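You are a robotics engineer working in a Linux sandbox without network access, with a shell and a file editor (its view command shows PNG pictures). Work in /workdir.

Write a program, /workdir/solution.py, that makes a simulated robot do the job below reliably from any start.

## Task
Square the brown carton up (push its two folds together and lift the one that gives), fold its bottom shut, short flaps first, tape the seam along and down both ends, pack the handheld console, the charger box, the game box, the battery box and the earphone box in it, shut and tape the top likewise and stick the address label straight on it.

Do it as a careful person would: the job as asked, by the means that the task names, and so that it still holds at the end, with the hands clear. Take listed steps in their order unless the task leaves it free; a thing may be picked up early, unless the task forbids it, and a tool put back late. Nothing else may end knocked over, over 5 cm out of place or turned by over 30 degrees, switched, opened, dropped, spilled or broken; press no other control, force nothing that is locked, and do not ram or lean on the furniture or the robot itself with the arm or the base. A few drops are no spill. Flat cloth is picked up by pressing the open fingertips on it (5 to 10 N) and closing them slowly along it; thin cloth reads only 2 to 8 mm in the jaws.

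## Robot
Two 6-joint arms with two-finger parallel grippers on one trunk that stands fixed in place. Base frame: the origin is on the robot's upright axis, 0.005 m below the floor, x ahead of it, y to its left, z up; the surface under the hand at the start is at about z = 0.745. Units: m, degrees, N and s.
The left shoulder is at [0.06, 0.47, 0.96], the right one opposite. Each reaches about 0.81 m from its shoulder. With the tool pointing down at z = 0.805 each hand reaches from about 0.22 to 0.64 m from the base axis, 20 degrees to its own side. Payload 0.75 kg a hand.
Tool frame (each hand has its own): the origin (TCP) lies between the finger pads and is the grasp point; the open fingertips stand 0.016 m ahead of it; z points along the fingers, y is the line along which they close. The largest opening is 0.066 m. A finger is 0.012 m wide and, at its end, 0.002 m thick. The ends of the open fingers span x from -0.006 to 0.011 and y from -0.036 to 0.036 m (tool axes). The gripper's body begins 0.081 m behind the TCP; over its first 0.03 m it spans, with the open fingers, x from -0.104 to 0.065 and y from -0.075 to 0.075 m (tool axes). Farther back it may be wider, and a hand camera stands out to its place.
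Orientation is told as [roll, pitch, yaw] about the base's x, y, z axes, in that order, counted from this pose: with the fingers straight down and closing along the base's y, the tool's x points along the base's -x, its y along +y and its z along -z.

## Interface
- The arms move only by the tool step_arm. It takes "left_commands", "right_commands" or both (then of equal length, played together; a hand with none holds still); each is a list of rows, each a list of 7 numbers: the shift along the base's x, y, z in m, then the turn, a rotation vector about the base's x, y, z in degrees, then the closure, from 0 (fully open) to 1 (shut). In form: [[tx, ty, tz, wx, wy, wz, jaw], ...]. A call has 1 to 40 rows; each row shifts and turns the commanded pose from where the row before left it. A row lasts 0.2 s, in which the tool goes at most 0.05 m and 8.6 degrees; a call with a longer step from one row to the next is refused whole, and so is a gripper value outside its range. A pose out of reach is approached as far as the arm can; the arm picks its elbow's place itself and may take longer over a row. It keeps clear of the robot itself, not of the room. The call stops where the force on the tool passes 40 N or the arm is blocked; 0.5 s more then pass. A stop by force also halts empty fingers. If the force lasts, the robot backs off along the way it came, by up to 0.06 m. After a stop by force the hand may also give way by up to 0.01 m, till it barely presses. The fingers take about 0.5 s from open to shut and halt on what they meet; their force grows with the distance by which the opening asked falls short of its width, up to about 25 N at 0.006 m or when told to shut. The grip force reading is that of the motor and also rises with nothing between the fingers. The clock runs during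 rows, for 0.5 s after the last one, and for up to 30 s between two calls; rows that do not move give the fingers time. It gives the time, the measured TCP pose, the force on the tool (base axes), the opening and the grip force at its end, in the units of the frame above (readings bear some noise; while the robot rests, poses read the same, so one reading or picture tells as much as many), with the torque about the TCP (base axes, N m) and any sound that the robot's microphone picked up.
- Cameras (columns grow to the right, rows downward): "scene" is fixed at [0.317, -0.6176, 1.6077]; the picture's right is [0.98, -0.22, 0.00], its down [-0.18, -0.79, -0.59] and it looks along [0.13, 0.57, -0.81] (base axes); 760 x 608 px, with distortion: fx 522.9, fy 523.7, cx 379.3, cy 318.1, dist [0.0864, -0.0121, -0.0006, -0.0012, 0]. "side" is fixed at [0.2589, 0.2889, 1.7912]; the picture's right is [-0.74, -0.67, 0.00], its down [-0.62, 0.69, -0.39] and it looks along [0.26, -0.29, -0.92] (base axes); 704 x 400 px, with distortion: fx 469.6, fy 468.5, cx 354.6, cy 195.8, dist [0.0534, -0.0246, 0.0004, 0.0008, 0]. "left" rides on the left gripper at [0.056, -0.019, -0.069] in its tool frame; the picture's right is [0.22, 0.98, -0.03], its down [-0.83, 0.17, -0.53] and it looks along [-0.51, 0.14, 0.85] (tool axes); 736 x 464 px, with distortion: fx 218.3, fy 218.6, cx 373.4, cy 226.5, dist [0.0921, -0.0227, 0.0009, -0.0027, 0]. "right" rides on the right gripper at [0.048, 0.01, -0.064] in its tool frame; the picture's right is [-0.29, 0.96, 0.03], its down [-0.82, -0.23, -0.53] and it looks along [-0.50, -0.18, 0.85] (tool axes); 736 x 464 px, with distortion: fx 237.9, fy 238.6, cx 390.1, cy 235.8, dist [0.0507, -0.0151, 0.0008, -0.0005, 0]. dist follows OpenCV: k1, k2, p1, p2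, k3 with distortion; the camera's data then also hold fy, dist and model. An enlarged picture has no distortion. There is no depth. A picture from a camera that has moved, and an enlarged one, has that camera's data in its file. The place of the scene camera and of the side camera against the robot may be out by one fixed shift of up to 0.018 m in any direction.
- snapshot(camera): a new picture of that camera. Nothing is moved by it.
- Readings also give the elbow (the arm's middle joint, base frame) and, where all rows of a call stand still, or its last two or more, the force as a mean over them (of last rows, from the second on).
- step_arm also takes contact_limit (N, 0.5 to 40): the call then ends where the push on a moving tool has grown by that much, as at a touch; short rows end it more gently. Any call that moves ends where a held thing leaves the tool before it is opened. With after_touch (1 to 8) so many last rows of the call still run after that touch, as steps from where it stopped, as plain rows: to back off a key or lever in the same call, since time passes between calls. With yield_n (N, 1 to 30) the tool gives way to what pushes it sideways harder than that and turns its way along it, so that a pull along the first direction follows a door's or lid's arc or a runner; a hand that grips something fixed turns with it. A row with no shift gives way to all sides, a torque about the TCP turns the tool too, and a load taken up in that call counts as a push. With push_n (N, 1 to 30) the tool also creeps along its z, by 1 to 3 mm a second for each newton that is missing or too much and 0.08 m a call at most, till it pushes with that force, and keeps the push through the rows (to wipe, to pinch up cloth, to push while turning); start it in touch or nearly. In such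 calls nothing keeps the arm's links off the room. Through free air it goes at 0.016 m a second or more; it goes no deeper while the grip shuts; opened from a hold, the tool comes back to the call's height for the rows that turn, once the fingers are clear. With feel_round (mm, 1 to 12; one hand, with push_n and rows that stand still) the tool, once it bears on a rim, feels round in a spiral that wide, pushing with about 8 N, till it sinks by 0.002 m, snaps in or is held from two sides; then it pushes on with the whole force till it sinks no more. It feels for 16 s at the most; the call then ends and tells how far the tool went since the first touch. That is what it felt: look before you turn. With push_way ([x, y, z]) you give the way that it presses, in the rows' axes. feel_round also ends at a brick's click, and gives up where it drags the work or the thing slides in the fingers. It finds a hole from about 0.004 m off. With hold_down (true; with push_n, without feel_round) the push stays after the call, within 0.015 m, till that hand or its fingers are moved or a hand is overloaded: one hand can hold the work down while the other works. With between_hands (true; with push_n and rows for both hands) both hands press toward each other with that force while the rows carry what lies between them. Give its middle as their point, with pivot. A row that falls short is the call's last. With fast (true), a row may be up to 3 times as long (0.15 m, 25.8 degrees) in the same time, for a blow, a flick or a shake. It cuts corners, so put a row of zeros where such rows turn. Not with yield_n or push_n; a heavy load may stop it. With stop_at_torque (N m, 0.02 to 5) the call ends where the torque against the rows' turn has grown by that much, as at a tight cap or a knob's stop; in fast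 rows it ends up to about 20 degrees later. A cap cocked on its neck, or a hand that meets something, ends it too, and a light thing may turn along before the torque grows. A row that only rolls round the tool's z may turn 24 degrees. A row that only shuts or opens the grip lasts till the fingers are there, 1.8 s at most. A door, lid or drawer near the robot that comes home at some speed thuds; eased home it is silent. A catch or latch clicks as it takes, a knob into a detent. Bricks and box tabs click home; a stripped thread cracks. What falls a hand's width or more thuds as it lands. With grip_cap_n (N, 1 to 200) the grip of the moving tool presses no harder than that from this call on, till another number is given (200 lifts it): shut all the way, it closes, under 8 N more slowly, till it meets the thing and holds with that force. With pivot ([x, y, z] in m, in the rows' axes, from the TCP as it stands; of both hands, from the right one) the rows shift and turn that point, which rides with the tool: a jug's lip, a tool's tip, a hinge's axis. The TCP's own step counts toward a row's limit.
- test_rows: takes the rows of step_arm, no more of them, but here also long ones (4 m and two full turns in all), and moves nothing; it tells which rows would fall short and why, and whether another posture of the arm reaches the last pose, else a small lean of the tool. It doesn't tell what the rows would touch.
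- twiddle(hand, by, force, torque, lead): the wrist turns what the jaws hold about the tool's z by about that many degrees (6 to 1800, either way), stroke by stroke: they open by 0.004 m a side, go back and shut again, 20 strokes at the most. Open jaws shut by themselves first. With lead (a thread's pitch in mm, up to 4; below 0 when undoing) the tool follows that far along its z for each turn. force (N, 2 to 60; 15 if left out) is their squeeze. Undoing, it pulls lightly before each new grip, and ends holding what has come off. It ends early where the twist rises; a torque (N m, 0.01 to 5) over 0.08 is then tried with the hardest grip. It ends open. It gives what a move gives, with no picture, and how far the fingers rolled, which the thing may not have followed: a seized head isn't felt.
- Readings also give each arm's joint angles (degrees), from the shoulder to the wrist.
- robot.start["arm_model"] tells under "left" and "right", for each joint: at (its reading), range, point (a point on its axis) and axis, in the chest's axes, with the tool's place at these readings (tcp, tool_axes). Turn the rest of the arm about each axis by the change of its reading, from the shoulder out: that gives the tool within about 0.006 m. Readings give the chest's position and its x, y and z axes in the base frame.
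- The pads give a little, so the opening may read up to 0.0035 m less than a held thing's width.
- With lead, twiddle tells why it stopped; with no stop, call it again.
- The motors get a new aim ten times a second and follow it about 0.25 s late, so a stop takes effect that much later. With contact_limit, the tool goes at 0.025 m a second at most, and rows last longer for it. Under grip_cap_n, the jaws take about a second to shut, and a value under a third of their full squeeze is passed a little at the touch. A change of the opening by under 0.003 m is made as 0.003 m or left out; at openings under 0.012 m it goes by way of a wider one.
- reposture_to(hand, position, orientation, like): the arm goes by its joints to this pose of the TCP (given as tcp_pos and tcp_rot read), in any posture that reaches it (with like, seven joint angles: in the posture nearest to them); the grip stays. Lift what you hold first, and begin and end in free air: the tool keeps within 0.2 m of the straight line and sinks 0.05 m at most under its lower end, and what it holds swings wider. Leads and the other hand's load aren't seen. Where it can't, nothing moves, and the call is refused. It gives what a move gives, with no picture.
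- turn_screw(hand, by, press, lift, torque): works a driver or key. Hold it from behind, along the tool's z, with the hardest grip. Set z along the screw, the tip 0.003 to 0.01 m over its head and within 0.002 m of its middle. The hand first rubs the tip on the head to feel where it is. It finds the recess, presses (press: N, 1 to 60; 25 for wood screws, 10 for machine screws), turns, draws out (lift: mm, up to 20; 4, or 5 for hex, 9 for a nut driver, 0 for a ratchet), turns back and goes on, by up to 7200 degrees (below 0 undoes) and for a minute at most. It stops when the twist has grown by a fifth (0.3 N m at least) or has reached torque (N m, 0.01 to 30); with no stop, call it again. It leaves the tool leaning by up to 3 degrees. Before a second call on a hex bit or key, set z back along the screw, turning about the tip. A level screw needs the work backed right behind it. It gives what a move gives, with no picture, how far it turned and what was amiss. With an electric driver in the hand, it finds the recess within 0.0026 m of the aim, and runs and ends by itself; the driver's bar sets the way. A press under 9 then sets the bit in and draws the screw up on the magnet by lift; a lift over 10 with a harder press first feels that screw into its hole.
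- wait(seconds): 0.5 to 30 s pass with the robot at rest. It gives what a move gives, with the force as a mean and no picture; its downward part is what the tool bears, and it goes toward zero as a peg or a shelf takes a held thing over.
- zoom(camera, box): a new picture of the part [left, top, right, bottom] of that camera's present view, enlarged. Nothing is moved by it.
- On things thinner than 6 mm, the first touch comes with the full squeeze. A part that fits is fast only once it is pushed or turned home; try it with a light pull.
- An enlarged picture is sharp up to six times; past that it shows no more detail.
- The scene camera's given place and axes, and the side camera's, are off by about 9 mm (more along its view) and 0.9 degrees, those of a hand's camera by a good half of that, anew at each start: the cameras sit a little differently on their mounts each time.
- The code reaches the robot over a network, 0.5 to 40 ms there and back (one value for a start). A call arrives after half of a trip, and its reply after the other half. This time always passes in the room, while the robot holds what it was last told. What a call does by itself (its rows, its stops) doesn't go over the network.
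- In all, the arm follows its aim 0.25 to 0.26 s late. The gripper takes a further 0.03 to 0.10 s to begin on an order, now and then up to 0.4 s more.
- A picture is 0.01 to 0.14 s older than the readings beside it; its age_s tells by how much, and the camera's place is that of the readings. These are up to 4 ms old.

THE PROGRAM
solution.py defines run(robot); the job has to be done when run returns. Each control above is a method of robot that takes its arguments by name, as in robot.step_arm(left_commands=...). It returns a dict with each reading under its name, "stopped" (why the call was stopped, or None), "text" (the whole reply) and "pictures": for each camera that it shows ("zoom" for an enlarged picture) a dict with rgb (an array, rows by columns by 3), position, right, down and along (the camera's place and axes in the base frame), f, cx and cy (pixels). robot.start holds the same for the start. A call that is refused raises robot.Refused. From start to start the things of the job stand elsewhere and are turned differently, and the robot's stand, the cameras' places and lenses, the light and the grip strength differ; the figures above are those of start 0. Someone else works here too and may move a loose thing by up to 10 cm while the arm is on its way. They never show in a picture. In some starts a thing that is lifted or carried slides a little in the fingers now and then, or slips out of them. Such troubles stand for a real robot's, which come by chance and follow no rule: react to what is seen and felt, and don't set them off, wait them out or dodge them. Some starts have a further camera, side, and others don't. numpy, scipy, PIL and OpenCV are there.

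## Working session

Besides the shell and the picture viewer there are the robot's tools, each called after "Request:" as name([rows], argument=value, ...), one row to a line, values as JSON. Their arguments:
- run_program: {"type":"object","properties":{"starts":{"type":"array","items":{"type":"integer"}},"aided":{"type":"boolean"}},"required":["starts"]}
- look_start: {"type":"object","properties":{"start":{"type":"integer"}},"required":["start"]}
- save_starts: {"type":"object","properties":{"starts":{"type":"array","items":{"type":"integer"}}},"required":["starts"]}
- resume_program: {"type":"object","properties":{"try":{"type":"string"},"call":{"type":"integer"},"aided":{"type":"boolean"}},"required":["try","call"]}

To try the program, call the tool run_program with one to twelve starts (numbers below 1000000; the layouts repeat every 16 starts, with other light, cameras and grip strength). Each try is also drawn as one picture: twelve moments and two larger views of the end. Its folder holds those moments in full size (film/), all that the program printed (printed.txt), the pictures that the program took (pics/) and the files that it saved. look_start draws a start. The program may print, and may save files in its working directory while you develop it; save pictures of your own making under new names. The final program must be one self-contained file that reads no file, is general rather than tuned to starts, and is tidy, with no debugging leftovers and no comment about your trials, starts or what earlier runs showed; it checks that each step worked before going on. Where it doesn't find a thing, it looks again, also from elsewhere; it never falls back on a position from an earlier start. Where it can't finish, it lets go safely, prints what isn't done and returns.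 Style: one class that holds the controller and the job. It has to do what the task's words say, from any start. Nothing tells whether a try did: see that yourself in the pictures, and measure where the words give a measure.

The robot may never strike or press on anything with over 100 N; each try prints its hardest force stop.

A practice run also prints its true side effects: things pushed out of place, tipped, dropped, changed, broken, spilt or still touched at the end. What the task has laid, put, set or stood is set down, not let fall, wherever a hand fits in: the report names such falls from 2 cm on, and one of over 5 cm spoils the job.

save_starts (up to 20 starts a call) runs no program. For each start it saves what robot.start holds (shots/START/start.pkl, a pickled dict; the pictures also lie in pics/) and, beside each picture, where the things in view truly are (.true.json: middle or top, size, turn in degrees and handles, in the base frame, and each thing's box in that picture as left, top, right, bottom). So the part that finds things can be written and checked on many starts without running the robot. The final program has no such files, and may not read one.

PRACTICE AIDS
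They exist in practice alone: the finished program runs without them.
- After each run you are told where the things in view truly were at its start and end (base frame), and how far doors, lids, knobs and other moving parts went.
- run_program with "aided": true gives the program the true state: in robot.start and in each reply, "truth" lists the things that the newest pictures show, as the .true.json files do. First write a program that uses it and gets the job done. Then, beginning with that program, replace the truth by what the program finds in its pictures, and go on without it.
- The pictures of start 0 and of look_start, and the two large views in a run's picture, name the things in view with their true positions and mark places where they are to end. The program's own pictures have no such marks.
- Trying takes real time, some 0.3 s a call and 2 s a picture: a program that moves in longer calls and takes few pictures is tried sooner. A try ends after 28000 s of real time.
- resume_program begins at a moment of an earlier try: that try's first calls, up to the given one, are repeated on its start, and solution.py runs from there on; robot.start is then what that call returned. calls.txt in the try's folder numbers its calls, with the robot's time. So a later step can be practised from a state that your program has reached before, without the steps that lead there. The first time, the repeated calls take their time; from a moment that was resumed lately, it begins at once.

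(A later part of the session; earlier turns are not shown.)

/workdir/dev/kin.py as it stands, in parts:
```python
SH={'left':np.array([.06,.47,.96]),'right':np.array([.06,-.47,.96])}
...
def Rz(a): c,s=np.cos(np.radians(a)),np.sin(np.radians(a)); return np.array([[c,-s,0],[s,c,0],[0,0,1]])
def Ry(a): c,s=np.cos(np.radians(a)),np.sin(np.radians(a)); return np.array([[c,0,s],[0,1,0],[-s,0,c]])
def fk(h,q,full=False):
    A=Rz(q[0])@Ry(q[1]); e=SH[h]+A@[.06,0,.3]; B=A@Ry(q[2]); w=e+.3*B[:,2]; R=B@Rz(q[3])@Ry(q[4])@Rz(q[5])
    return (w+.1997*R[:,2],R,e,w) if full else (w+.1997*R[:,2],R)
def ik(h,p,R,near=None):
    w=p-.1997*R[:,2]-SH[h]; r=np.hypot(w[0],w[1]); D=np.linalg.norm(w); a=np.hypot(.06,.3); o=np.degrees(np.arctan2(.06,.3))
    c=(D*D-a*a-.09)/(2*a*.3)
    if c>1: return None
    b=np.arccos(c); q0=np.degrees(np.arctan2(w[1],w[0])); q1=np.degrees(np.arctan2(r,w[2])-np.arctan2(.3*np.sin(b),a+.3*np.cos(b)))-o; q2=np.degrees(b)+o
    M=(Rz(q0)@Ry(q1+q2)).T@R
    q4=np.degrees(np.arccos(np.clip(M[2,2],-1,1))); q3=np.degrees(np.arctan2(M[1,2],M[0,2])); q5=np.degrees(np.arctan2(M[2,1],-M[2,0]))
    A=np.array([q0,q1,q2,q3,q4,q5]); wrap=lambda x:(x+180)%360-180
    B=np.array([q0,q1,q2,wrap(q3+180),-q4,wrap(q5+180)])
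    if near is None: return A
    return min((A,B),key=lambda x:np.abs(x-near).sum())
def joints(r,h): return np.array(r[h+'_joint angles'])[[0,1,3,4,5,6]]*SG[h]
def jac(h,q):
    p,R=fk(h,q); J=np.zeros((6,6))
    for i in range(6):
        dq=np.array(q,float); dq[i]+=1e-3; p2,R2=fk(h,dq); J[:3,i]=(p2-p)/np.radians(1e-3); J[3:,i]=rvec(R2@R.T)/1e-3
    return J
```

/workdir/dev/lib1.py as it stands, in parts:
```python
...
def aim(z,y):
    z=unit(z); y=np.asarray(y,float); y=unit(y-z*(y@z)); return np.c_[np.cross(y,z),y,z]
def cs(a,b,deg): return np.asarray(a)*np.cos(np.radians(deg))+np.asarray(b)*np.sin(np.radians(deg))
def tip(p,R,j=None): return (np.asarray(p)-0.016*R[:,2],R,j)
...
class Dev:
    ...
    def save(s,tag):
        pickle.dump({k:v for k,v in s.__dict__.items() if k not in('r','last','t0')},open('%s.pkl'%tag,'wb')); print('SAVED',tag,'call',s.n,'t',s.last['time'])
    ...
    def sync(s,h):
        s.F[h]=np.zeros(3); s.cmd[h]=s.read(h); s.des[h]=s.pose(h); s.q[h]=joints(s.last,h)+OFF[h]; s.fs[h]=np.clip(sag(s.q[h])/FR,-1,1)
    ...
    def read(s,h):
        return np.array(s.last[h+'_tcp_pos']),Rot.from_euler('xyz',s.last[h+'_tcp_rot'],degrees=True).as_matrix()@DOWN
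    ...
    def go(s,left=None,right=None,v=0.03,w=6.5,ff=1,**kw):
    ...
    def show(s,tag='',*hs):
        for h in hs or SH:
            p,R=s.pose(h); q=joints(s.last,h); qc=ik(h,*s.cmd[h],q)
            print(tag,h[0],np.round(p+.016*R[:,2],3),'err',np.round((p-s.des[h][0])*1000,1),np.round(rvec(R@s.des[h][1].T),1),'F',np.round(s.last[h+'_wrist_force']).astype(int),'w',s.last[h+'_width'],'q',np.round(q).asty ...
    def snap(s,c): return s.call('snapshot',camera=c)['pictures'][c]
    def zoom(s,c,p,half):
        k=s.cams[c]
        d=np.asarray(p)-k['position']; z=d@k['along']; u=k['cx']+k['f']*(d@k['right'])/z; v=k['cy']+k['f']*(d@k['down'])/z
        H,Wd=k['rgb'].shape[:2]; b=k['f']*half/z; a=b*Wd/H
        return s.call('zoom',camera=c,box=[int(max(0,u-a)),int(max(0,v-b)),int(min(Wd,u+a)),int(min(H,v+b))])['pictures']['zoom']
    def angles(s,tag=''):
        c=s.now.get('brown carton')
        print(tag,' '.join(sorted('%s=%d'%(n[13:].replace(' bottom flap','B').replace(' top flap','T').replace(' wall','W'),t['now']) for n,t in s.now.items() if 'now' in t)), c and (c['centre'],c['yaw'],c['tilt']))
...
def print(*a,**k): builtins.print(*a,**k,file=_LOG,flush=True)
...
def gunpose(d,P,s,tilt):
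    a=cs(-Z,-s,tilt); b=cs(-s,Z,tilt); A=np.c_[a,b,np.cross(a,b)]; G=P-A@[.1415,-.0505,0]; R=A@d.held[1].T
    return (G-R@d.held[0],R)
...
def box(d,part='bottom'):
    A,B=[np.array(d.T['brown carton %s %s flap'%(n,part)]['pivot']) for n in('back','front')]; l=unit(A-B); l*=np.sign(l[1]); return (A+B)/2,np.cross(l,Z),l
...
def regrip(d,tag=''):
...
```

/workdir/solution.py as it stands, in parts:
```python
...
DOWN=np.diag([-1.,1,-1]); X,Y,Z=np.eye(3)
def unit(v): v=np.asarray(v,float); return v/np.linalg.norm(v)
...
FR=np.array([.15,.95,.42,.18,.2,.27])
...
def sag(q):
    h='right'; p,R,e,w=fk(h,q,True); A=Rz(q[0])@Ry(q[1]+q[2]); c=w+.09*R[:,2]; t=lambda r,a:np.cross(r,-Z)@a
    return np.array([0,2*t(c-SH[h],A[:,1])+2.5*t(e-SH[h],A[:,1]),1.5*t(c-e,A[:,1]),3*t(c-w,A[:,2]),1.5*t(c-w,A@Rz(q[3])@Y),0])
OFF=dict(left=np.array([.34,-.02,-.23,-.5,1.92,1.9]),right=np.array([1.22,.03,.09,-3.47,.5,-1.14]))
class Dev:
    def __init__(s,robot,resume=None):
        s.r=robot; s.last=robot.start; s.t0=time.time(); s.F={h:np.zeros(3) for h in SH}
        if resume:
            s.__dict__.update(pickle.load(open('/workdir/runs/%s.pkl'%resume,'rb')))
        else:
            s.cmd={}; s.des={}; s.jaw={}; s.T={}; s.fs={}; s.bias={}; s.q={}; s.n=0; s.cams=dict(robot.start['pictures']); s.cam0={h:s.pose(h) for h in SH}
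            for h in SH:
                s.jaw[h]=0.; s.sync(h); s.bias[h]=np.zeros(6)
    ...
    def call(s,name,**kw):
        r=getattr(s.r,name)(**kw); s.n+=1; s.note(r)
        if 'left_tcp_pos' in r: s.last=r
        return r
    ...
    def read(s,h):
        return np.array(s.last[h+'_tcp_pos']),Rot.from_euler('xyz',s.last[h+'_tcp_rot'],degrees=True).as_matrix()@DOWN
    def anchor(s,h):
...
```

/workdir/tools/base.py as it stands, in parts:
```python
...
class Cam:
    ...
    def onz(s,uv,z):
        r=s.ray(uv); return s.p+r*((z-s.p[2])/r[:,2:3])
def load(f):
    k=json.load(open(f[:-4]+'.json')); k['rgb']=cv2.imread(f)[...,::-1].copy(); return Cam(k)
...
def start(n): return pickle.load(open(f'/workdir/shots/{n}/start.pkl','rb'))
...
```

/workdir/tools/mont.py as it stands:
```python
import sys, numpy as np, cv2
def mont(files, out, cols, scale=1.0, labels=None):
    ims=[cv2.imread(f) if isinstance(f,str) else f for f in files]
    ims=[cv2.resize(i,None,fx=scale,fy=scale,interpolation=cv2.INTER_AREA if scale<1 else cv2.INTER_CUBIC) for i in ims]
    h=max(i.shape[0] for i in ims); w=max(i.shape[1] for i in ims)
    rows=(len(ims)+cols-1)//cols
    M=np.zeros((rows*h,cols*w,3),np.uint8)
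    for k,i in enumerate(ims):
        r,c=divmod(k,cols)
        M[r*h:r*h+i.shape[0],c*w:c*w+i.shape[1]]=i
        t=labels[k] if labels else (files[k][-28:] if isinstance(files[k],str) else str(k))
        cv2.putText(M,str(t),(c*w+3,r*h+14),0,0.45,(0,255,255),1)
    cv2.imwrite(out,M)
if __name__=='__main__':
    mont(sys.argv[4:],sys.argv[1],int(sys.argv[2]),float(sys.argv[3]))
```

View /workdir/tmp/m.png

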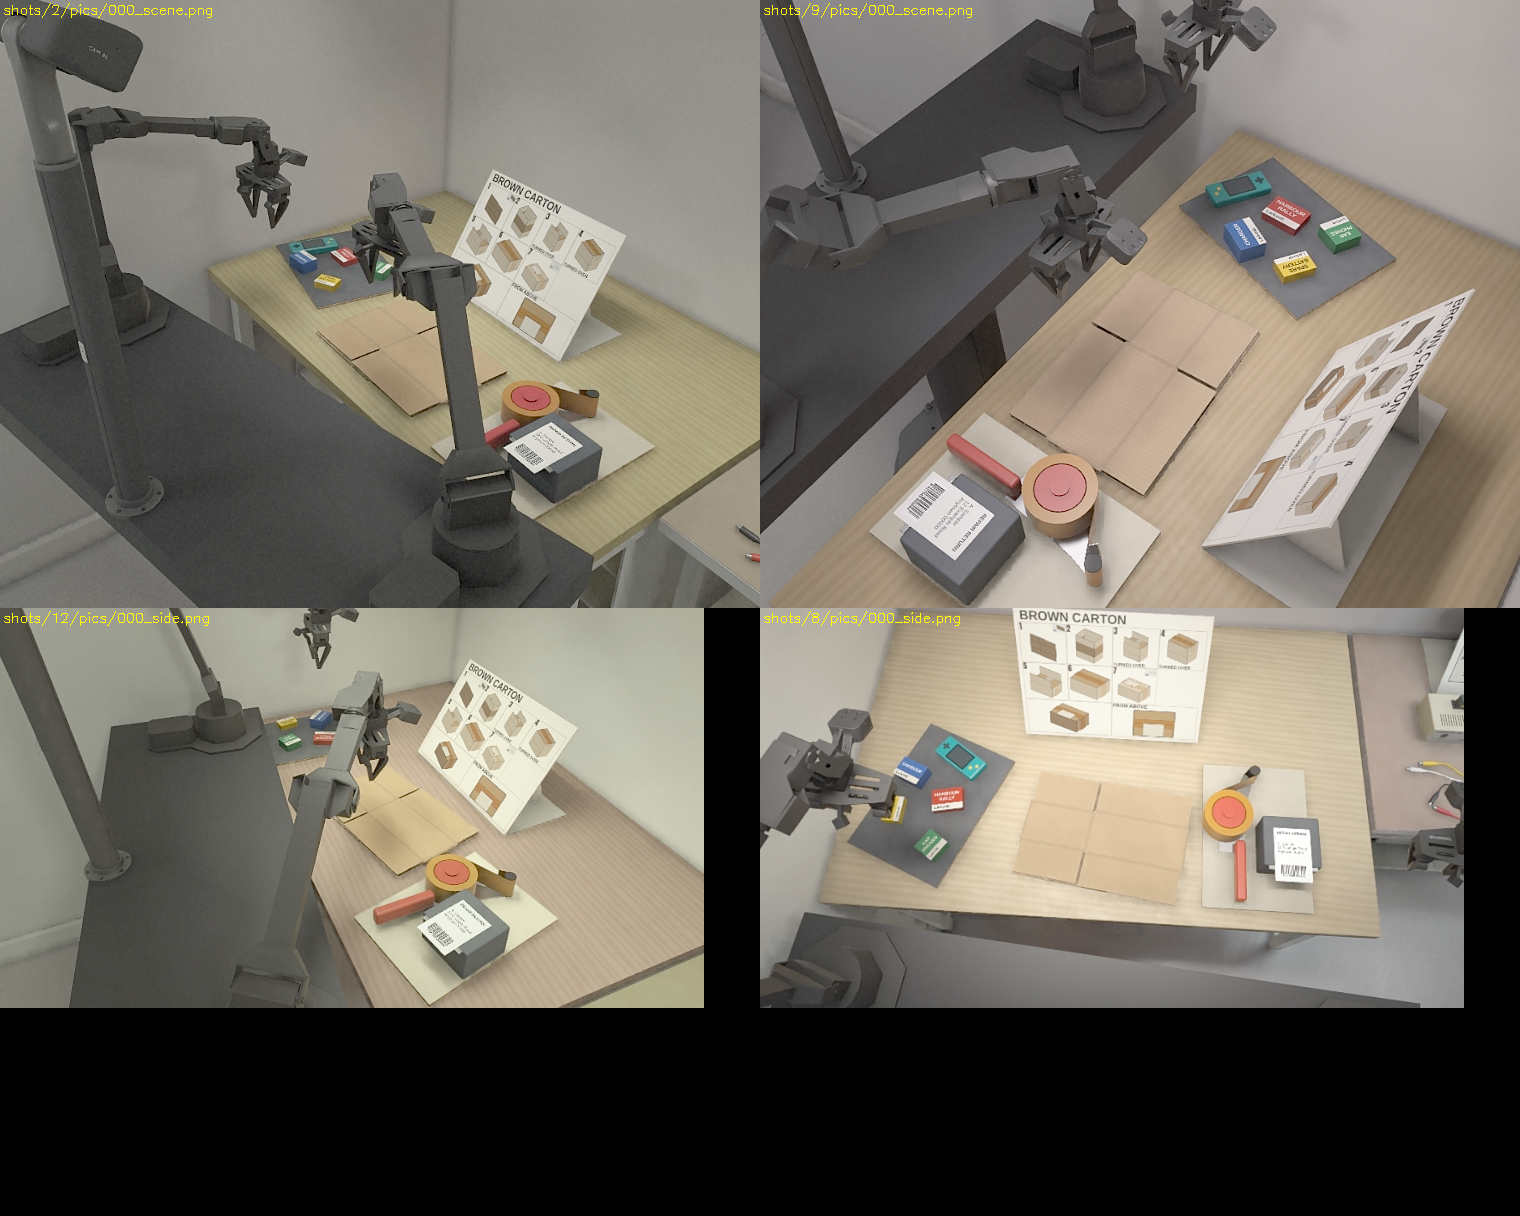

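```bash
cd /workdir; cat > tmp/a.py <<'E'
exec(open('/workdir/tools/base.py').read())
for n,c,uv in((9,'scene',[(83,180),(435,85),(277,20)]),(2,'scene',[(134,497),(593,555)]),(12,'side',[(107,258),(258,100)])):
    print(Cam(start(n)['pictures'][c]).onz(uv,.833))
E
python3 tmp/a.py
```

```text
[[-0.226  -0.0106  0.833 ]
 [ 0.145   0.6081  0.833 ]
 [-0.2703  0.5987  0.833 ]]
[[-0.1961  0.0002  0.833 ]
 [ 0.1947 -0.611   0.833 ]]
[[-0.2143  0.0164  0.833 ]
 [ 0.1756  0.6229  0.833 ]]
```

```bash
cd /workdir; cat dev/e22.py; ls runs/038_start9; head -c 1500 runs/038_start9/calls.txt; echo; tail -5 runs/038_start9/calls.txt | cut -c1-600
```

```text
def run(robot):
    d=Dev(robot); rng=np.random.default_rng(1); L=np.array([.8,.04,.87]); Q={}; rec=[]
    def keep(c,r=None):
        k=dict(r or d.snap(c)); k['rgb']=cv2.imencode('.png',k['rgb'])[1]; rec.append(dict(cam=c,pic=k,last={a:b for a,b in d.last.items() if a!='pictures'},fs=dict(d.fs),truth=dict(d.now)))
    for c,k in robot.start['pictures'].items(): keep(c,k)
    for h,g in(('left',1),('right',-1)):
        k=d.cams[h]; al=d.cam0[h][1].T@k['along']; Q[h]=[]
        while len(Q[h])<44:
            q=rng.uniform([-85 if g>0 else -15,-25,35,-110,22,-160],[15 if g>0 else 85,55,140,110,110,160]); p,R,e,w=fk(h,q,True)
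            if .25<p[0]<.56 and .14<g*p[1]<.5 and g*w[1]>.14 and .92<p[2]<1.1 and w[2]>.98 and R[2,2]<-.05 and unit(L-p)@R@al>np.cos(np.radians(42)): Q[h].append(q)
        S=[d.q[h]]
        while Q[h]: S.append(Q[h].pop(int(np.argmin([np.abs(q-S[-1]).max() for q in Q[h]]))))
        Q[h]=S[1:]
    fly(d,right=(np.array([.33,-.2,1.]),DOWN))
    for i in range(44):
        fly(d,**{h:fk(h,Q[h][i]) for h in SH}); d.call('wait',seconds=.5)
        for h in SH: keep(h)
    fly(d,left=(np.array([.25,.55,1.1]),DOWN),right=(np.array([.25,-.6,1.05]),DOWN))
    for c in ('scene','side'):
        keep(c)
        for P in ([.8,.04,.87],[.45,.4,.75],[.45,-.3,.78],[.45,.05,.75]):
            try: keep(c,d.zoom(c,P,.2))
            except Exception as e: print(e)
    pickle.dump(rec,open('rec.pkl','wb'))
c.pkl
calls.txt
d.pkl
e.pkl
film
film.png
log.txt
pics
printed.txt
solution.py
1 3.6 s step_arm
2 4.5 s step_arm
3 4.6 s snapshot
4 4.6 s zoom
5 6.2 s step_arm
6 7.1 s step_arm
7 7.2 s zoom
8 13.3 s step_arm
9 14.7 s step_arm
10 15.6 s step_arm
11 16.9 s step_arm
12 18.2 s step_arm
13 19.2 s step_arm
14 20.8 s step_arm
15 21.8 s step_arm
16 22.7 s step_arm
17 24.7 s step_arm
18 25.6 s step_arm
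19 26.6 s step_arm
20 27.5 s step_arm
21 28.7 s step_arm
22 29.6 s step_arm
23 30.8 s step_arm
24 31.9 s step_arm
25 33.3 s step_arm
26 33.3 s zoom
27 34.7 s step_arm
28 35.9 s step_arm
29 37.3 s step_arm
30 37.3 s zoom
31 39.1 s step_arm
32 47.6 s step_arm
33 48.5 s step_arm
34 49.5 s step_arm
35 51.2 s step_arm
36 53.4 s step_arm
37 54.3 s step_arm
38 54.4 s zoom
39 55.5 s step_arm
40 56.7 s step_arm
41 59.2 s step_arm
42 59.3 s zoom
43 60.4 s step_arm
44 61.6 s step_arm
45 62.7 s step_arm
46 65.9 s step_arm
47 65.9 s zoom
48 67.1 s step_arm
49 68.4 s step_arm
50 69.6 s step_arm
51 70.7 s step_arm
52 74.5 s step_arm
53 74.5 s zoom
54 75.7 s step_arm
55 76.8 s step_arm
56 78.0 s step_arm
57 79.1 s step_arm
58 82.7 s step_arm
59 82.7 s zoom
60 83.9 s step_arm
61 85.0 s step_arm
62 86.2 s step_arm
63 87.3 s step_arm
64 88.5 s step_arm
65 99.1 s wait
66 102.2 s step_arm
67 106.0 s step_arm
68 107.0 s step_arm
69 107.0 s snapshot
70 108.4 s step_arm
71 110.1 s step_arm
72 110.2 s zoom
73 113.7 s step_arm
74 115.2 s step_arm
75 116.4 s step_arm
76 118.4 s step_arm
77 118.4 s snapshot
78 121.6 s step_arm
79 122.6 s step_arm
80 123.9 s step_arm
81 125.4 s step_arm
82 12
170 285.7 s step_arm
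171 288.2 s step_arm
172 291.1 s step_arm
173 291.1 s zoom
174 291.2 s zoom
```

```bash
cd /workdir; cat > tmp/a.py <<'E'
exec(open('/workdir/tools/base.py').read())
def basis(q):
    h='right'; p,R,e,w=fk(h,q,True); A=Rz(q[0])@Ry(q[1]+q[2]); t=lambda r,a:np.cross(r,-Z)@a
    ax=[Z,A[:,1],A[:,1],A[:,2],A@Rz(q[3])@Y,R[:,2]]; pt=[SH[h],SH[h],e,w,w,w]
    m=lambda c,n:np.array([t(c-pt[i],ax[i]) if i<n else 0 for i in range(6)])
    return np.c_[m(e,2),m(w,3),m(w+.1*R[:,2],6)-m(w,6),m(w+.1*R[:,0],6)-m(w,6)]
for n in (9,8,3):
    rec=pickle.load(open(f'runs/032_start{n}/rec.pkl','rb'))
    for h in SH:
        R=[r for r in rec if r['cam']==h][1:]
        Q=np.array([joints(r['last'],h) for r in R]); S=np.array([r['fs'][h] for r in R])
        T=np.array([jac(h,q).T@np.r_[r['last'][h+'_wrist_force'],r['last'][h+'_moment']] for q,r in zip(Q,R)])
        B=np.array([basis(q) for q in Q]); G=B@[8,12,8,0]
        out=[]
        for j in range(6):
            A=np.c_[-S[:,j],-S[:,j]*np.abs(G[:,j]),G[:,j],np.ones(len(Q))]
            x=np.linalg.lstsq(A,T[:,j],rcond=None)[0]; out.append(np.r_[x,np.std(A@x-T[:,j]),np.mean(-S[:,j]*T[:,j]),np.abs(G[:,j]).mean()])
        print(n,h); print(np.round(out,2))
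E
python3 tmp/a.py
```

```text
9 left
[[-0.06  0.    0.   -0.19  0.82 -0.07  0.  ]
 [ 0.54 -0.04  0.2  -0.84  0.57  0.17  4.74]
 [ 0.02  0.56 -0.2   0.81  0.45  2.01  3.61]
 [ 0.28 -0.89  0.24  0.07  0.36 -0.02  0.36]
 [ 0.37 -0.55  0.12  0.01  1.22  0.26  0.22]
 [ 0.02 -0.    0.    0.    0.04  0.02  0.  ]]
9 right
[[ 0.17  0.    0.    0.12  0.81  0.15  0.  ]
 [ 0.35  0.04  0.06 -0.02  0.66  0.51  4.93]
 [ 0.    0.47 -0.15  0.64  0.56  1.66  3.45]
 [ 0.2  -0.53  0.27 -0.03  0.41  0.03  0.38]
 [-0.51  1.88 -0.13  0.05  1.07  0.04  0.28]
 [ 0.01  0.   -0.   -0.    0.04  0.01  0.  ]]
8 left
[[ 0.22  0.    0.   -0.05  0.77  0.22  0.  ]
 [ 0.88 -0.04  0.1  -0.24  0.58  0.59  4.72]
 [ 1.48  0.02 -0.28  1.12  0.51  1.5   3.62]
 [ 0.13 -0.61  0.18  0.02  0.27 -0.06  0.35]
 [ 0.16 -0.97  0.83  0.14  1.01  0.02  0.23]
 [ 0.01  0.    0.   -0.01  0.04  0.01  0.  ]]
8 right
[[ 0.22  0.    0.   -0.03  0.9   0.22  0.  ]
 [ 0.82 -0.04  0.19 -0.62  0.82  0.44  4.85]
 [-0.66  0.79  0.45 -1.32  0.6   2.08  3.47]
 [ 0.07 -0.22  0.24 -0.01  0.47  0.02  0.36]
 [-0.53  1.69  0.31  0.11  1.33 -0.07  0.27]
 [ 0.02  0.    0.   -0.    0.04  0.02  0.  ]]
3 left
[[ 0.    0.    0.   -0.02  0.86  0.    0.  ]
 [ 0.15  0.06  0.12 -0.19  0.64  0.36  4.73]
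 [ 0.29  0.44 -0.25  0.91  0.56  1.84  3.58]
 [ 0.22 -0.51  0.14 -0.02  0.34  0.03  0.36]
 [ 0.24 -0.54  0.94  0.05  1.23  0.21  0.23]
 [ 0.02 -0.    0.   -0.01  0.04  0.01  0.  ]]
3 right
[[ 0.28  0.    0.   -0.    0.66  0.28  0.  ]
 [ 0.83 -0.05  0.1  -0.3   0.68  0.47  4.91]
 [-0.56  0.6  -0.01  0.2   0.54  1.52  3.49]
 [ 0.34 -0.88  0.16 -0.04  0.31  0.03  0.38]
 [-0.46  0.68 -0.02  0.14  0.97 -0.26  0.27]
 [ 0.02  0.    0.    0.    0.04  0.02  0.  ]]
```

```bash
cd /workdir; cat > tmp/b.py <<'E'
exec(open('/workdir/tmp/a.py').read().split('for n in')[0])
for n in (9,8,3):
    rec=pickle.load(open(f'runs/032_start{n}/rec.pkl','rb'))
    for h in SH:
        R=[r for r in rec if r['cam']==h][1:]
        Q=np.array([joints(r['last'],h) for r in R]); S=np.array([r['fs'][h] for r in R]); F=np.array([r['last'][h+'_wrist_force'] for r in R]); Mo=np.array([r['last'][h+'_moment'] for r in R])
        J=np.array([jac(h,q) for q in Q]); B=np.array([basis(q) for q in Q]); G=B@[8,12,8,0]
        for name,P in (('pinv3',np.linalg.pinv(J[:,:3].transpose(0,2,1))),('inv6',np.linalg.inv(J.transpose(0,2,1))[:,:3])):
            A=np.concatenate([P*-S[:,None,:],(P*-(S*np.abs(G))[:,None,:])[...,1:3],(P*G[:,None,:])[...,1:3],np.tile(np.eye(3),(len(Q),1,1))],2).reshape(len(Q)*3,-1)
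            r=least_squares(lambda x:A@x-F.ravel(),np.zeros(A.shape[1]),loss='soft_l1',f_scale=.3)
            print(n,h,name,np.round(r.x,2),'med',np.round(np.median(np.abs(r.fun)),2),np.round(np.std(r.fun),2),np.round(F.std(),1),Mo.std(0))
E
python3 tmp/b.py
```

```text
9 left pinv3 [ -0.02   0.26  -1.67  -0.29  -0.31 -26.4    0.06   1.09   0.02   0.06   0.3   -0.53   0.16] med 1.04 1.91 4.4 [0.0912 0.0961 0.1081]
9 left inv6 [ 0.14  0.66  0.3   0.08  0.1   0.02  0.1   0.22  0.12  0.06 -0.29 -0.05  0.59] med 0.32 0.65 4.4 [0.0912 0.0961 0.1081]
9 right pinv3 [  0.05  -0.34  -0.25   0.39   0.01 -10.48   0.28   0.56   0.08   0.18   1.07   0.76   0.29] med 1.13 1.93 4.1 [0.0863 0.1159 0.1334]
9 right inv6 [ 0.15  0.88  1.43  0.01  0.23  0.01  0.07 -0.14 -0.02 -0.05  0.11  0.08 -1.  ] med 0.42 0.68 4.1 [0.0863 0.1159 0.1334]
8 left pinv3 [-0.02  0.73  1.13 -0.08  0.07 20.03  0.1   0.09  0.34  0.5   1.13 -0.26  3.3 ] med 0.99 1.96 3.9 [0.111  0.121  0.1422]
8 left inv6 [ 0.15  0.97  0.93  0.04  0.19  0.01  0.05 -0.01  0.07  0.   -0.21  0.16 -0.18] med 0.35 0.85 3.9 [0.111  0.121  0.1422]
8 right pinv3 [ 0.21  1.31 -0.61 -0.21 -0.46 26.86 -0.05  0.86  0.22  0.41  0.63  0.35  2.03] med 1.38 2.22 4.8 [0.1094 0.1388 0.1453]
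8 right inv6 [ 0.12  0.72  1.31  0.01  0.14  0.01  0.12 -0.04  0.02 -0.02  0.21  0.06 -0.75] med 0.4 0.64 4.8 [0.1094 0.1388 0.1453]
3 left pinv3 [ 0.2  -0.32 -1.42 -0.34 -0.01 26.31  0.25  0.91 -0.25 -0.35  1.02 -0.52 -3.59] med 1.25 2.17 4.2 [0.0968 0.1056 0.1208]
3 left inv6 [ 0.19  0.72  0.4   0.06  0.16  0.01  0.1   0.15  0.09  0.02 -0.26  0.16  0.15] med 0.39 0.79 4.2 [0.0968 0.1056 0.1208]
3 right pinv3 [ 0.2   0.76 -0.36  0.05 -0.25 11.95  0.06  0.54  0.39  0.54  0.36 -0.27  3.92] med 1.1 1.85 3.8 [0.1112 0.1443 0.139 ]
3 right inv6 [ 0.09  0.96  0.7   0.01  0.21  0.06  0.04  0.03  0.11  0.08  0.01 -0.11  0.81] med 0.31 0.58 3.8 [0.1112 0.1443 0.139 ]
```

```bash
cd /workdir; grep -n "FR=\|def sag\|return np.array(\[0,2\|OFF" runs/032_start9/solution.py | cut -c1-220; grep -n "s.cmd\[h\]=(p,DOWN)" runs/032_start9/solution.py; cat > tmp/c.py <<'E'
exec(open('/workdir/tmp/a.py').read().split('for n in')[0])
src=open('runs/032_start9/solution.py').read(); exec(src[src.index('FR='):src.index('class Dev')])
D={}
for n in (9,8,3):
    rec=pickle.load(open(f'runs/032_start{n}/rec.pkl','rb')); rng=np.random.default_rng(1); L=np.array([.8,.04,.87]); QQ={}
    for h,g in(('left',1),('right',-1)):
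        r0=[r for r in rec if r['cam']==h][0]; k=r0['pic']; R0=Rot.from_euler('xyz',r0['last'][h+'_tcp_rot'],degrees=True).as_matrix()@DOWN; al=R0.T@k['along']; Q=[]
        while len(Q)<44:
            q=rng.uniform([-85 if g>0 else -15,-25,35,-110,22,-160],[15 if g>0 else 85,55,140,110,110,160]); p,R,e,w=fk(h,q,True)
            if .25<p[0]<.56 and .14<g*p[1]<.5 and g*w[1]>.14 and .92<p[2]<1.1 and w[2]>.98 and R[2,2]<-.05 and unit(L-p)@R@al>np.cos(np.radians(42)): Q.append(q)
        S=[joints(r0['last'],h)]
        while Q: S.append(Q.pop(int(np.argmin([np.abs(q-S[-1]).max() for q in Q]))))
        Qd=np.array(S[1:]); R=[r for r in rec if r['cam']==h][1:]
        Q=np.array([ik(h,np.array(r['last'][h+'_tcp_pos']),Rot.from_euler('xyz',r['last'][h+'_tcp_rot'],degrees=True).as_matrix()@DOWN) for r in R]); S=np.array([r['fs'][h] for r in R])
        Qj=np.array([joints(r['last'],h) for r in R])
        C=Qd-np.array([sag(q) for q in Qd])+FR*S; E=Q-C; B=np.array([basis(q) for q in Q]); G=B@[8,12,8,0]; out=[]; D[n,h]=(Q,C,S,B)
        for j in range(6):
            A=np.c_[-S[:,j],-S[:,j]*np.abs(G[:,j]),G[:,j],np.ones(len(Q))]
            x=np.linalg.lstsq(A,E[:,j],rcond=None)[0]; out.append(np.r_[x,np.std(A@x-E[:,j]),np.std((Q-Qd)[:,j]),np.mean((Q-Qd)[:,j]),np.mean((Q-Qj)[:,j])])
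        print(n,h); print(np.round(out,3))
pickle.dump(D,open('tmp/servo.pkl','wb'))
E
python3 tmp/c.py
```

```text
14:FR=np.array([.15,.95,.42,.18,.2,.27])
16:def sag(q):
18:    return np.array([0,2*t(c-SH[h],A[:,1])+2.5*t(e-SH[h],A[:,1]),1.5*t(c-e,A[:,1]),3*t(c-w,A[:,2]),1.5*t(c-w,A@Rz(q[3])@Y),0])
28:                p,R=fk(h,s.q[h]-sag(s.q[h])); s.cmd[h]=(p,DOWN)
9 left
[[ 0.125  0.     0.    -0.028  0.3    0.301 -0.029  0.002]
 [-0.015  0.175  0.113  0.121  0.284  0.414 -0.326 -0.089]
 [ 1.109 -0.134 -0.041  1.161  0.468  0.509  0.525  0.115]
 [ 0.058  0.379 -0.055 -0.034  0.449  0.474 -0.032 -0.011]
 [ 0.191 -0.089  0.036 -0.22   0.31   0.315 -0.227 -0.058]
 [ 0.056 -0.     0.     0.052  0.609  0.644  0.09  -0.031]]
9 right
[[ 0.097  0.     0.    -0.215  0.309  0.313 -0.208  0.006]
 [ 0.785  0.025  0.142  0.42   0.478  0.484  0.189 -0.075]
 [-0.729  0.33   0.605 -0.862  0.524  0.573  0.757  0.109]
 [ 0.735 -1.499 -0.881  0.158  1.215  1.329  0.193 -0.018]
 [ 0.318 -0.208 -1.015 -0.696  0.505  0.62  -0.568 -0.035]
 [-0.217  0.    -0.    -0.301  1.537  1.612 -0.279  0.062]]
8 left
[[ 0.128  0.     0.     0.089  0.22   0.221  0.09  -0.004]
 [ 0.681  0.065  0.19  -0.174  0.207  0.232 -0.196 -0.075]
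 [ 0.576 -0.049  0.141  0.214  0.273  0.276  0.247  0.109]
 [ 0.121 -0.013 -0.022 -0.344  0.561  0.584 -0.337 -0.02 ]
 [ 0.257  0.32  -0.079 -0.271  0.329  0.352 -0.254 -0.044]
 [ 0.143 -0.    -0.     0.4    0.554  0.569  0.4   -0.034]]
8 right
[[ 0.139  0.     0.     0.135  0.338  0.338  0.136 -0.001]
 [ 0.61   0.089  0.251  0.054  0.39   0.416  0.302 -0.08 ]
 [ 1.193 -0.199  0.1   -0.131  0.42   0.431 -0.219  0.111]
 [-0.597  1.689  1.765 -0.042  1.338  1.471 -0.149  0.015]
 [ 0.208 -0.006  0.105  0.689  0.692  0.69   0.691 -0.045]
 [ 0.66  -0.     0.     0.203  1.291  1.348  0.203  0.035]]
3 left
[[ 0.11   0.     0.    -0.074  0.335  0.338 -0.072  0.004]
 [ 0.236  0.127  0.1    0.233  0.305  0.387 -0.247 -0.087]
 [ 1.114 -0.175  0.151  0.631  0.501  0.512  0.692  0.108]
 [ 0.016  0.105 -0.863 -0.666  0.972  1.094 -0.602 -0.034]
 [ 0.342 -0.865  0.115 -0.5    0.392  0.424 -0.507 -0.044]
 [-0.028  0.     0.     0.446  1.208  1.244  0.419 -0.016]]
3 right
[[ 0.097  0.     0.    -0.168  0.193  0.2   -0.17  -0.01 ]
 [ 0.208  0.138  0.112  0.671  0.403  0.459  0.223 -0.085]
 [ 0.729 -0.109  0.467 -0.614  0.533  0.56   0.565  0.118]
 [-0.116  1.437 -1.117  0.323  1.205  1.302  0.292  0.002]
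 [ 0.553 -0.435 -0.437 -0.634  0.52   0.597 -0.557 -0.032]
 [-0.348 -0.    -0.    -0.459  1.381  1.513 -0.487  0.029]]
```

```bash
cd /workdir; cat > tmp/d.py <<'E'
exec(open('/workdir/tmp/a.py').read().split('for n in')[0])
D=pickle.load(open('tmp/servo.pkl','rb'))
for (n,h),(Q,C,S,B) in D.items():
    G=B@[8,12,8,0]; rows=[]
    for q,c,s,b,g in zip(Q,C,S,B,G):
        J=jac(h,c); J[:3]*=np.radians(1)*1000; Ji=np.linalg.inv(J); R=fk(h,c)[1]
        rows.append(np.c_[Ji[:,:3],Ji[:,3:]@R,np.diag(-s),np.diag(-s*np.abs(g))[:,1:3],np.diag(g)[:,1:5]])
    A=np.concatenate(rows); y=(Q-C).ravel(); r=least_squares(lambda x:A@x-y,np.zeros(A.shape[1]),loss='soft_l1',f_scale=.05); x=np.round(r.x,2)
    print(n,h,x[:6],'fr',x[6:12],x[12:14],'sag',x[14:],'res',np.round(r.fun.reshape(-1,6).std(0),2))
# kinematics
R=[r for r in pickle.load(open('runs/032_start9/rec.pkl','rb')) if r['cam']=='left']
for h in SH:
    A=[];y=[]
    for r in R:
        q=joints(r['last'],h); p,Rr=fk(h,q); A1=Rz(q[0])@Ry(q[1]); A2=A1@Ry(q[2]); A.append(np.c_[np.eye(3),A1[:,[0,2]],A2[:,[0,2]],Rr]); y.append(r['last'][h+'_tcp_pos']-p)
    A=np.concatenate(A); y=np.concatenate(y)*1000; x=np.linalg.lstsq(A,y,rcond=None)[0]; print(np.round(x,2),np.std(A@x-y))
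print(start(9)['arm_model']['right']); print([(start(n)['chest position'],start(n)['chest axes']) for n in range(4)])
E
python3 tmp/d.py
```

```text
9 left [-1.82  0.75 -0.91 -0.04 -0.22  0.05] fr [0.18 0.3  0.06 0.19 0.13 0.17] [0.13 0.14] sag [0.21 0.11 0.47 0.47] res [0.24 0.28 0.3  0.31 0.2  0.4 ]
9 right [-0.53 -0.59 -4.29 -0.44 -0.44 -0.09] fr [0.1  0.87 0.23 0.1  0.19 0.19] [0.02 0.06] sag [0.21 0.12 0.43 0.22] res [0.22 0.29 0.35 0.32 0.23 0.44]
8 left [-0.36  0.63 -0.    0.14 -0.31  0.04] fr [0.15 0.8  0.61 0.17 0.3  0.21] [ 0.04 -0.08] sag [ 0.19  0.14  0.36 -0.04] res [0.14 0.19 0.25 0.3  0.21 0.32]
8 right [-1.78 -0.89 -1.29 -0.3   1.09  0.08] fr [0.11 0.57 0.65 0.09 0.29 0.29] [ 0.1  -0.07] sag [0.23 0.09 0.6  0.18] res [0.23 0.21 0.22 0.24 0.23 0.31]
3 left [-1.68 -0.29 -2.1   0.31 -0.49 -0.01] fr [0.15 0.54 0.73 0.18 0.19 0.08] [ 0.07 -0.09] sag [0.19 0.11 0.53 0.36] res [0.2  0.2  0.27 0.27 0.21 0.37]
3 right [-0.42 -0.18 -4.18 -0.52 -0.33 -0.23] fr [0.15 0.74 0.08 0.22 0.33 0.17] [0.03 0.07] sag [0.2  0.08 0.46 0.27] res [0.14 0.21 0.25 0.31 0.19 0.38]
[ 0.18 -0.12  0.03 -0.77 -0.28 -0.3   0.1   0.01 -0.04 -0.08] 0.23478184310149292
[ 0.09  0.13 -0.25 -0.61  0.03 -0.16 -0.08 -0.08  0.02  0.05] 0.23637943208556197
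{'at': [56.42, 38.21, 0.0, 52.2, 0.03, 90.57, 56.31], 'range': [[-175.0, 175.0], [-104.0, 70.0], [0.0, 0.0], [2.0, 178.0], [-175.0, 175.0], [-105.0, 126.0], [-175.0, 175.0]], 'point': [[0.06, -0.47, -0.048], [0.06, -0.47, 0.0], [0.06, -0.47, 0.0], [0.1885, -0.2764, 0.1989], [0.2991, -0.1098, 0.1975], [0.3544, -0.0265, 0.1968], [0.3534, -0.0279, 0.092]], 'axis': [[0.0, 0.0, 1.0], [-0.8331, 0.5531, 0.0], [0.0, 0.0, 0.0], [-0.8331, 0.5531, 0.0], [0.553, 0.8331, -0.0071], [-0.8331, 0.5531, 0.0005], [-0.0098, -0.014, -0.9999]], 'slides': [False, False, False, False, False, False, False], 'tcp': [0.3525, -0.0293, -0.0029], 'tool_axes': [[-1.0, -0.0011, 0.009], [-0.0012, 0.9999, -0.0139], [-0.009, -0.014, -0.9999]]}
[([0.0001, -0.0, 0.96], [[1.0, 0.0002, 0.0], [-0.0002, 1.0, 0.0], [0.0, 0.0, 1.0]]), ([-0.0002, 0.0001, 0.96], [[1.0, 0.0, 0.0], [0.0, 1.0, 0.0], [0.0, 0.0, 1.0]]), ([-0.0001, 0.0, 0.9599], [[1.0, -0.0001, 0.0], [0.0001, 1.0, 0.0], [0.0, 0.0, 1.0]]), ([-0.0001, -0.0, 0.9599], [[1.0, 0.0, 0.0], [0.0, 1.0, 0.0], [0.0, 0.0, 1.0]])]
```

```bash
cd /workdir; sed -i 's/A@\[.06,0,.3\]/A@[.0595,0,.3]/; s/np.hypot(.06,.3)/np.hypot(.0595,.3)/; s/np.arctan2(.06,.3)/np.arctan2(.0595,.3)/' dev/kin.py; cat >> dev/lib1.py <<'E'
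def force(d,h):
    q=joints(d.last,h); g=sag(q)[1]/.21
    return np.array(d.last[h+'_wrist_force'])+np.linalg.solve(jac(h,q).T,d.fs[h]*np.array([.15,.8+.085*g,1.05,.04,.17,.01]))[:3]
E
cat > dev/e25.py <<'E'
def run(robot):
    d=Dev(robot,'035_start9/b'); d.sync('left'); print(d.bias); d.bias={h:np.zeros(6) for h in SH}; d.snap('side'); regrip(d); M,e,l=box(d); d.show(); B=np.c_[e,l,Z]
    R=aim(cs(-Z,e,35),l); Q=M-.05*e
    d.go(left=[tip(Q+.004*Z,R)+(-16*Z,)],v=.012); d.snap('side'); d.angles(); regrip(d); M,e,l=box(d)
    def to(u,h,t,F=0*Z,pic=0,FL=None):
        d.go(right=gunpose(d,M+u*e+h*Z,-e,t)+(None,4.5*Z+F),left=None if FL is None else (None,None,None,FL),v=.008,w=4); held=d.held
        if pic: d.zoom('scene',M+.0*e,.16); d.zoom('side',M+.0*e,.18)
        regrip(d,(u,h,t)); d.show('      ','right'); print('       Ftrue',np.round(force(d,'right')@B+4.5*Z,1),'M',np.round(d.last['right_moment']@B,2))
        d.held=held
    to(.125,-.055,-50,-8*e,FL=-16*Z+6*e); to(.125,-.035,-50,-9*e); to(.125,-.015,-50,-9*e,1); to(.125,0,-45,-9*e); to(.121,.009,-30,-7*e-7*Z); to(.11,.014,-15,-10*Z,FL=-14*Z); to(.09,.014,5,-10*Z);  to(.07,.014,10,-10*Z,1); d.save('c')
    d.go(left=tip(Q+.03*Z,R)+(0,),v=.01); d.angles()
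    R=aim(-Z-.65*l+.45*e,l); Q=M+.055*l
    d.go(left=[tip(Q+.04*Z-.03*e,R,1),tip(Q+.02*Z,R)]); d.go(left=tip(Q+.004*Z,R)+(-16*Z,),v=.01); d.save('d')
    to(0,.014,12,-10*Z); to(-.06,.014,15,-10*Z); to(-.11,.014,30,-10*Z,1); d.save('e')
    to(-.121,.009,45,7*e-7*Z,FL=-18*Z-4*e); to(-.125,0,60,9*e); to(-.125,-.025,65,9*e); to(-.125,-.05,65,9*e,1); d.save('f')
    to(-.125,-.05,50,7*e); to(-.125,-.05,40,6*e); to(-.127,-.05,33,5*e,1); d.save('g'); to(-.15,-.05,33); to(-.2,-.03,33,pic=1)
E
cat dev/lib1.py dev/e25.py > solution.py; python3 tools/dry.py 9 035_start9/b; grep " q " tmp/log.txt | tail -9
```

```text
dry ok, 40 s
       r [0.229 0.15  1.06 ] err [15.  -5.8 11.1] [ 0.6 -0.5 -1.7] F [0 1 1] w 0.0 q [ 90  43  43 -56  73  32]
       r [0.21  0.168 1.034] err [20.7 -7.2 28.8] [ 2.5 -1.1 -2.3] F [0 1 1] w 0.0 q [ 93  57  26 -67  81  24]
       r [0.204 0.174 0.995] err [20.5 -5.6 28.5] [ 2.4 -1.  -2.3] F [0 1 1] w 0.0 q [ 94  63  24 -70  81  24]
       r [0.204 0.176 0.965] err [20. -4. 23.] [ 2.1 -0.9 -2. ] F [0 1 1] w 0.0 q [ 94  64  29 -71  80  29]
       r [0.221 0.158 1.02 ] err [18.5 -6.6 41.1] [ 3.9 -0.5 -1.8] F [0 1 1] w 0.0 q [ 91  46  47 -62  71  39]
       r [0.236 0.144 1.04 ] err [15.8 -7.2 39.8] [ 3.8 -0.6 -1.6] F [0 1 1] w 0.0 q [ 88  38  56 -57  64  44]
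       r [0.245 0.135 1.052] err [13.2 -7.1 39. ] [ 3.8 -0.7 -1.3] F [0 1 1] w 0.0 q [ 86  33  61 -53  59  46]
       r [0.213 0.158 1.038] err [-0.7  1.2 25.2] [ 2.5 -0.5  0.2] F [0 1 1] w 0.0 q [ 89  38  53 -52  63  44]
       r [0.174 0.186 1.06 ] err [-0.6 -1.5 27.1] [ 2.7 -0.3  0.2] F [0 1 1] w 0.0 q [ 93  51  26 -48  74  34]
```

```bash
cd /workdir; sed -i 's/to(-.125,0,60,9\*e); to(-.125,-.025,65,9\*e); to(-.125,-.05,65,9\*e,1)/to(-.125,0,52,8*e); to(-.125,-.025,57,8*e); to(-.125,-.05,57,8*e,1)/' dev/e25.py; cat dev/lib1.py dev/e25.py > solution.py
```

```text
(no output)
```

Request:
resume_program(try="035_start9", call=153, aided=true)

```text
start 9: the program ran to its end; ended at 306 s after 38 calls; force stops 0; side effects: pk gun is still touched; pk carton back bottom is still touched; picture: runs/039_start9/film.png
truly, at the start (base frame, m): brown carton middle [0.445, 0.083, 0.742], turned -89.0 degrees; handheld console middle [0.365, 0.463, 0.758], turned -125.0 degrees; brown carton inside top [0.4, 0.082, 0.819], turned -89.0 degrees; charger box middle [0.446, 0.345, 0.766], turned 147.0 degrees; game box middle [0.476, 0.452, 0.758], turned -5.0 degrees; battery box middle [0.55, 0.344, 0.759], turned -125.0 degrees; earphone box middle [0.582, 0.459, 0.762], turned -120.0 degrees; address label middle [0.39, -0.376, 0.823], turned -91.0 degrees; brown carton back bottom flap middle [0.359, -0.069, 0.751], turned to 0.0 degrees (shut 90.0, open 0.0); brown carton right bottom flap middle [0.363, -0.104, 0.744], turned to -0.0 degrees (shut 90.0, open 0.0); brown carton back wall middle [0.448, -0.067, 0.751], turned to 178.0 degrees (shut 90.0, open 0.0); brown carton front bottom flap middle [0.356, 0.081, 0.742], turned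 to 0.0 degrees (shut 90.0, open 0.0); brown carton right wall middle [0.448, -0.102, 0.744], turned to 2.0 degrees (shut 90.0, open 0.0); brown carton left bottom flap middle [0.359, 0.116, 0.748], turned to 0.0 degrees (shut 90.0, open 0.0); brown carton left wall middle [0.444, 0.118, 0.748], turned to 2.0 degrees (shut 90.0, open 0.0); brown carton back top flap middle [0.536, -0.065, 0.751], turned to 0.0 degrees (shut 90.0, open 0.0)
truly, at the end (base frame, m): brown carton middle [0.346, -0.059, 0.867], turned -38.0 degrees; handheld console middle [0.365, 0.463, 0.758], turned -125.0 degrees; brown carton inside top [0.393, 0.001, 0.911], turned -38.0 degrees; charger box middle [0.446, 0.345, 0.766], turned 147.0 degrees; game box middle [0.476, 0.452, 0.758], turned -5.0 degrees; battery box middle [0.55, 0.344, 0.759], turned -125.0 degrees; earphone box middle [0.582, 0.459, 0.762], turned -120.0 degrees; address label middle [0.39, -0.376, 0.823], turned -91.0 degrees; brown carton back bottom flap middle [0.416, 0.032, 0.917], turned to 90.3 degrees (shut 90.0, open 0.0); brown carton back wall middle [0.44, 0.062, 0.867], turned to 90.2 degrees (shut 90.0, open 0.0); red tape gun middle [0.208, 0.149, 1.057], turned -37.0 degrees; brown carton left bottom flap middle [0.334, 0.046, 0.913], turned to 90.0 degrees (shut 90.0, open 0.0); brown carton right bottom flap middle [0.451, -0.044, 0.913], turned to 90.0 degrees (shut 90.0, open 0.0); brown carton front bottom flap middle [0.369, -0.029, 0.917], turned to 90.0 degrees (shut 90.0, open 0.0); brown carton left wall middle [0.304, 0.07, 0.867], turned to 89.8 degrees (shut 90.0, open 0.0); brown carton right wall middle [0.481, -0.067, 0.867], turned to 89.8 degrees (shut 90.0, open 0.0)
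truly, parts that move: brown carton back bottom flap turns from 90 (shut) to 0 (open) degrees: 0 at the start, 0 to 90.3 on the way, 90.3 at the end; brown carton right bottom flap turns from 90 (shut) to 0 (open) degrees: -0 at the start, -0 to 90 on the way, 90 at the end; brown carton back wall turns from 90 (shut) to 0 (open) degrees: 178 at the start, 90.2 to 178 on the way, 90.2 at the end; brown carton front bottom flap turns from 90 (shut) to 0 (open) degrees: 0 at the start, 0 to 90 on the way, 90 at the end; brown carton right wall turns from 90 (shut) to 0 (open) degrees: 2 at the start, 2 to 89.8 on the way, 89.8 at the end; brown carton left bottom flap turns from 90 (shut) to 0 (open) degrees: 0 at the start, 0 to 90 on the way, 90 at the end; brown carton left wall turns from 90 (shut) to 0 (open) degrees: 2 at the start, 2 to 89.8 on the way, 89.8 at the end; brown carton back top flap turns from 90 (shut) to 0 (open) degrees: 0 at the start, 0 to 0 on the way, 0 at the end
```

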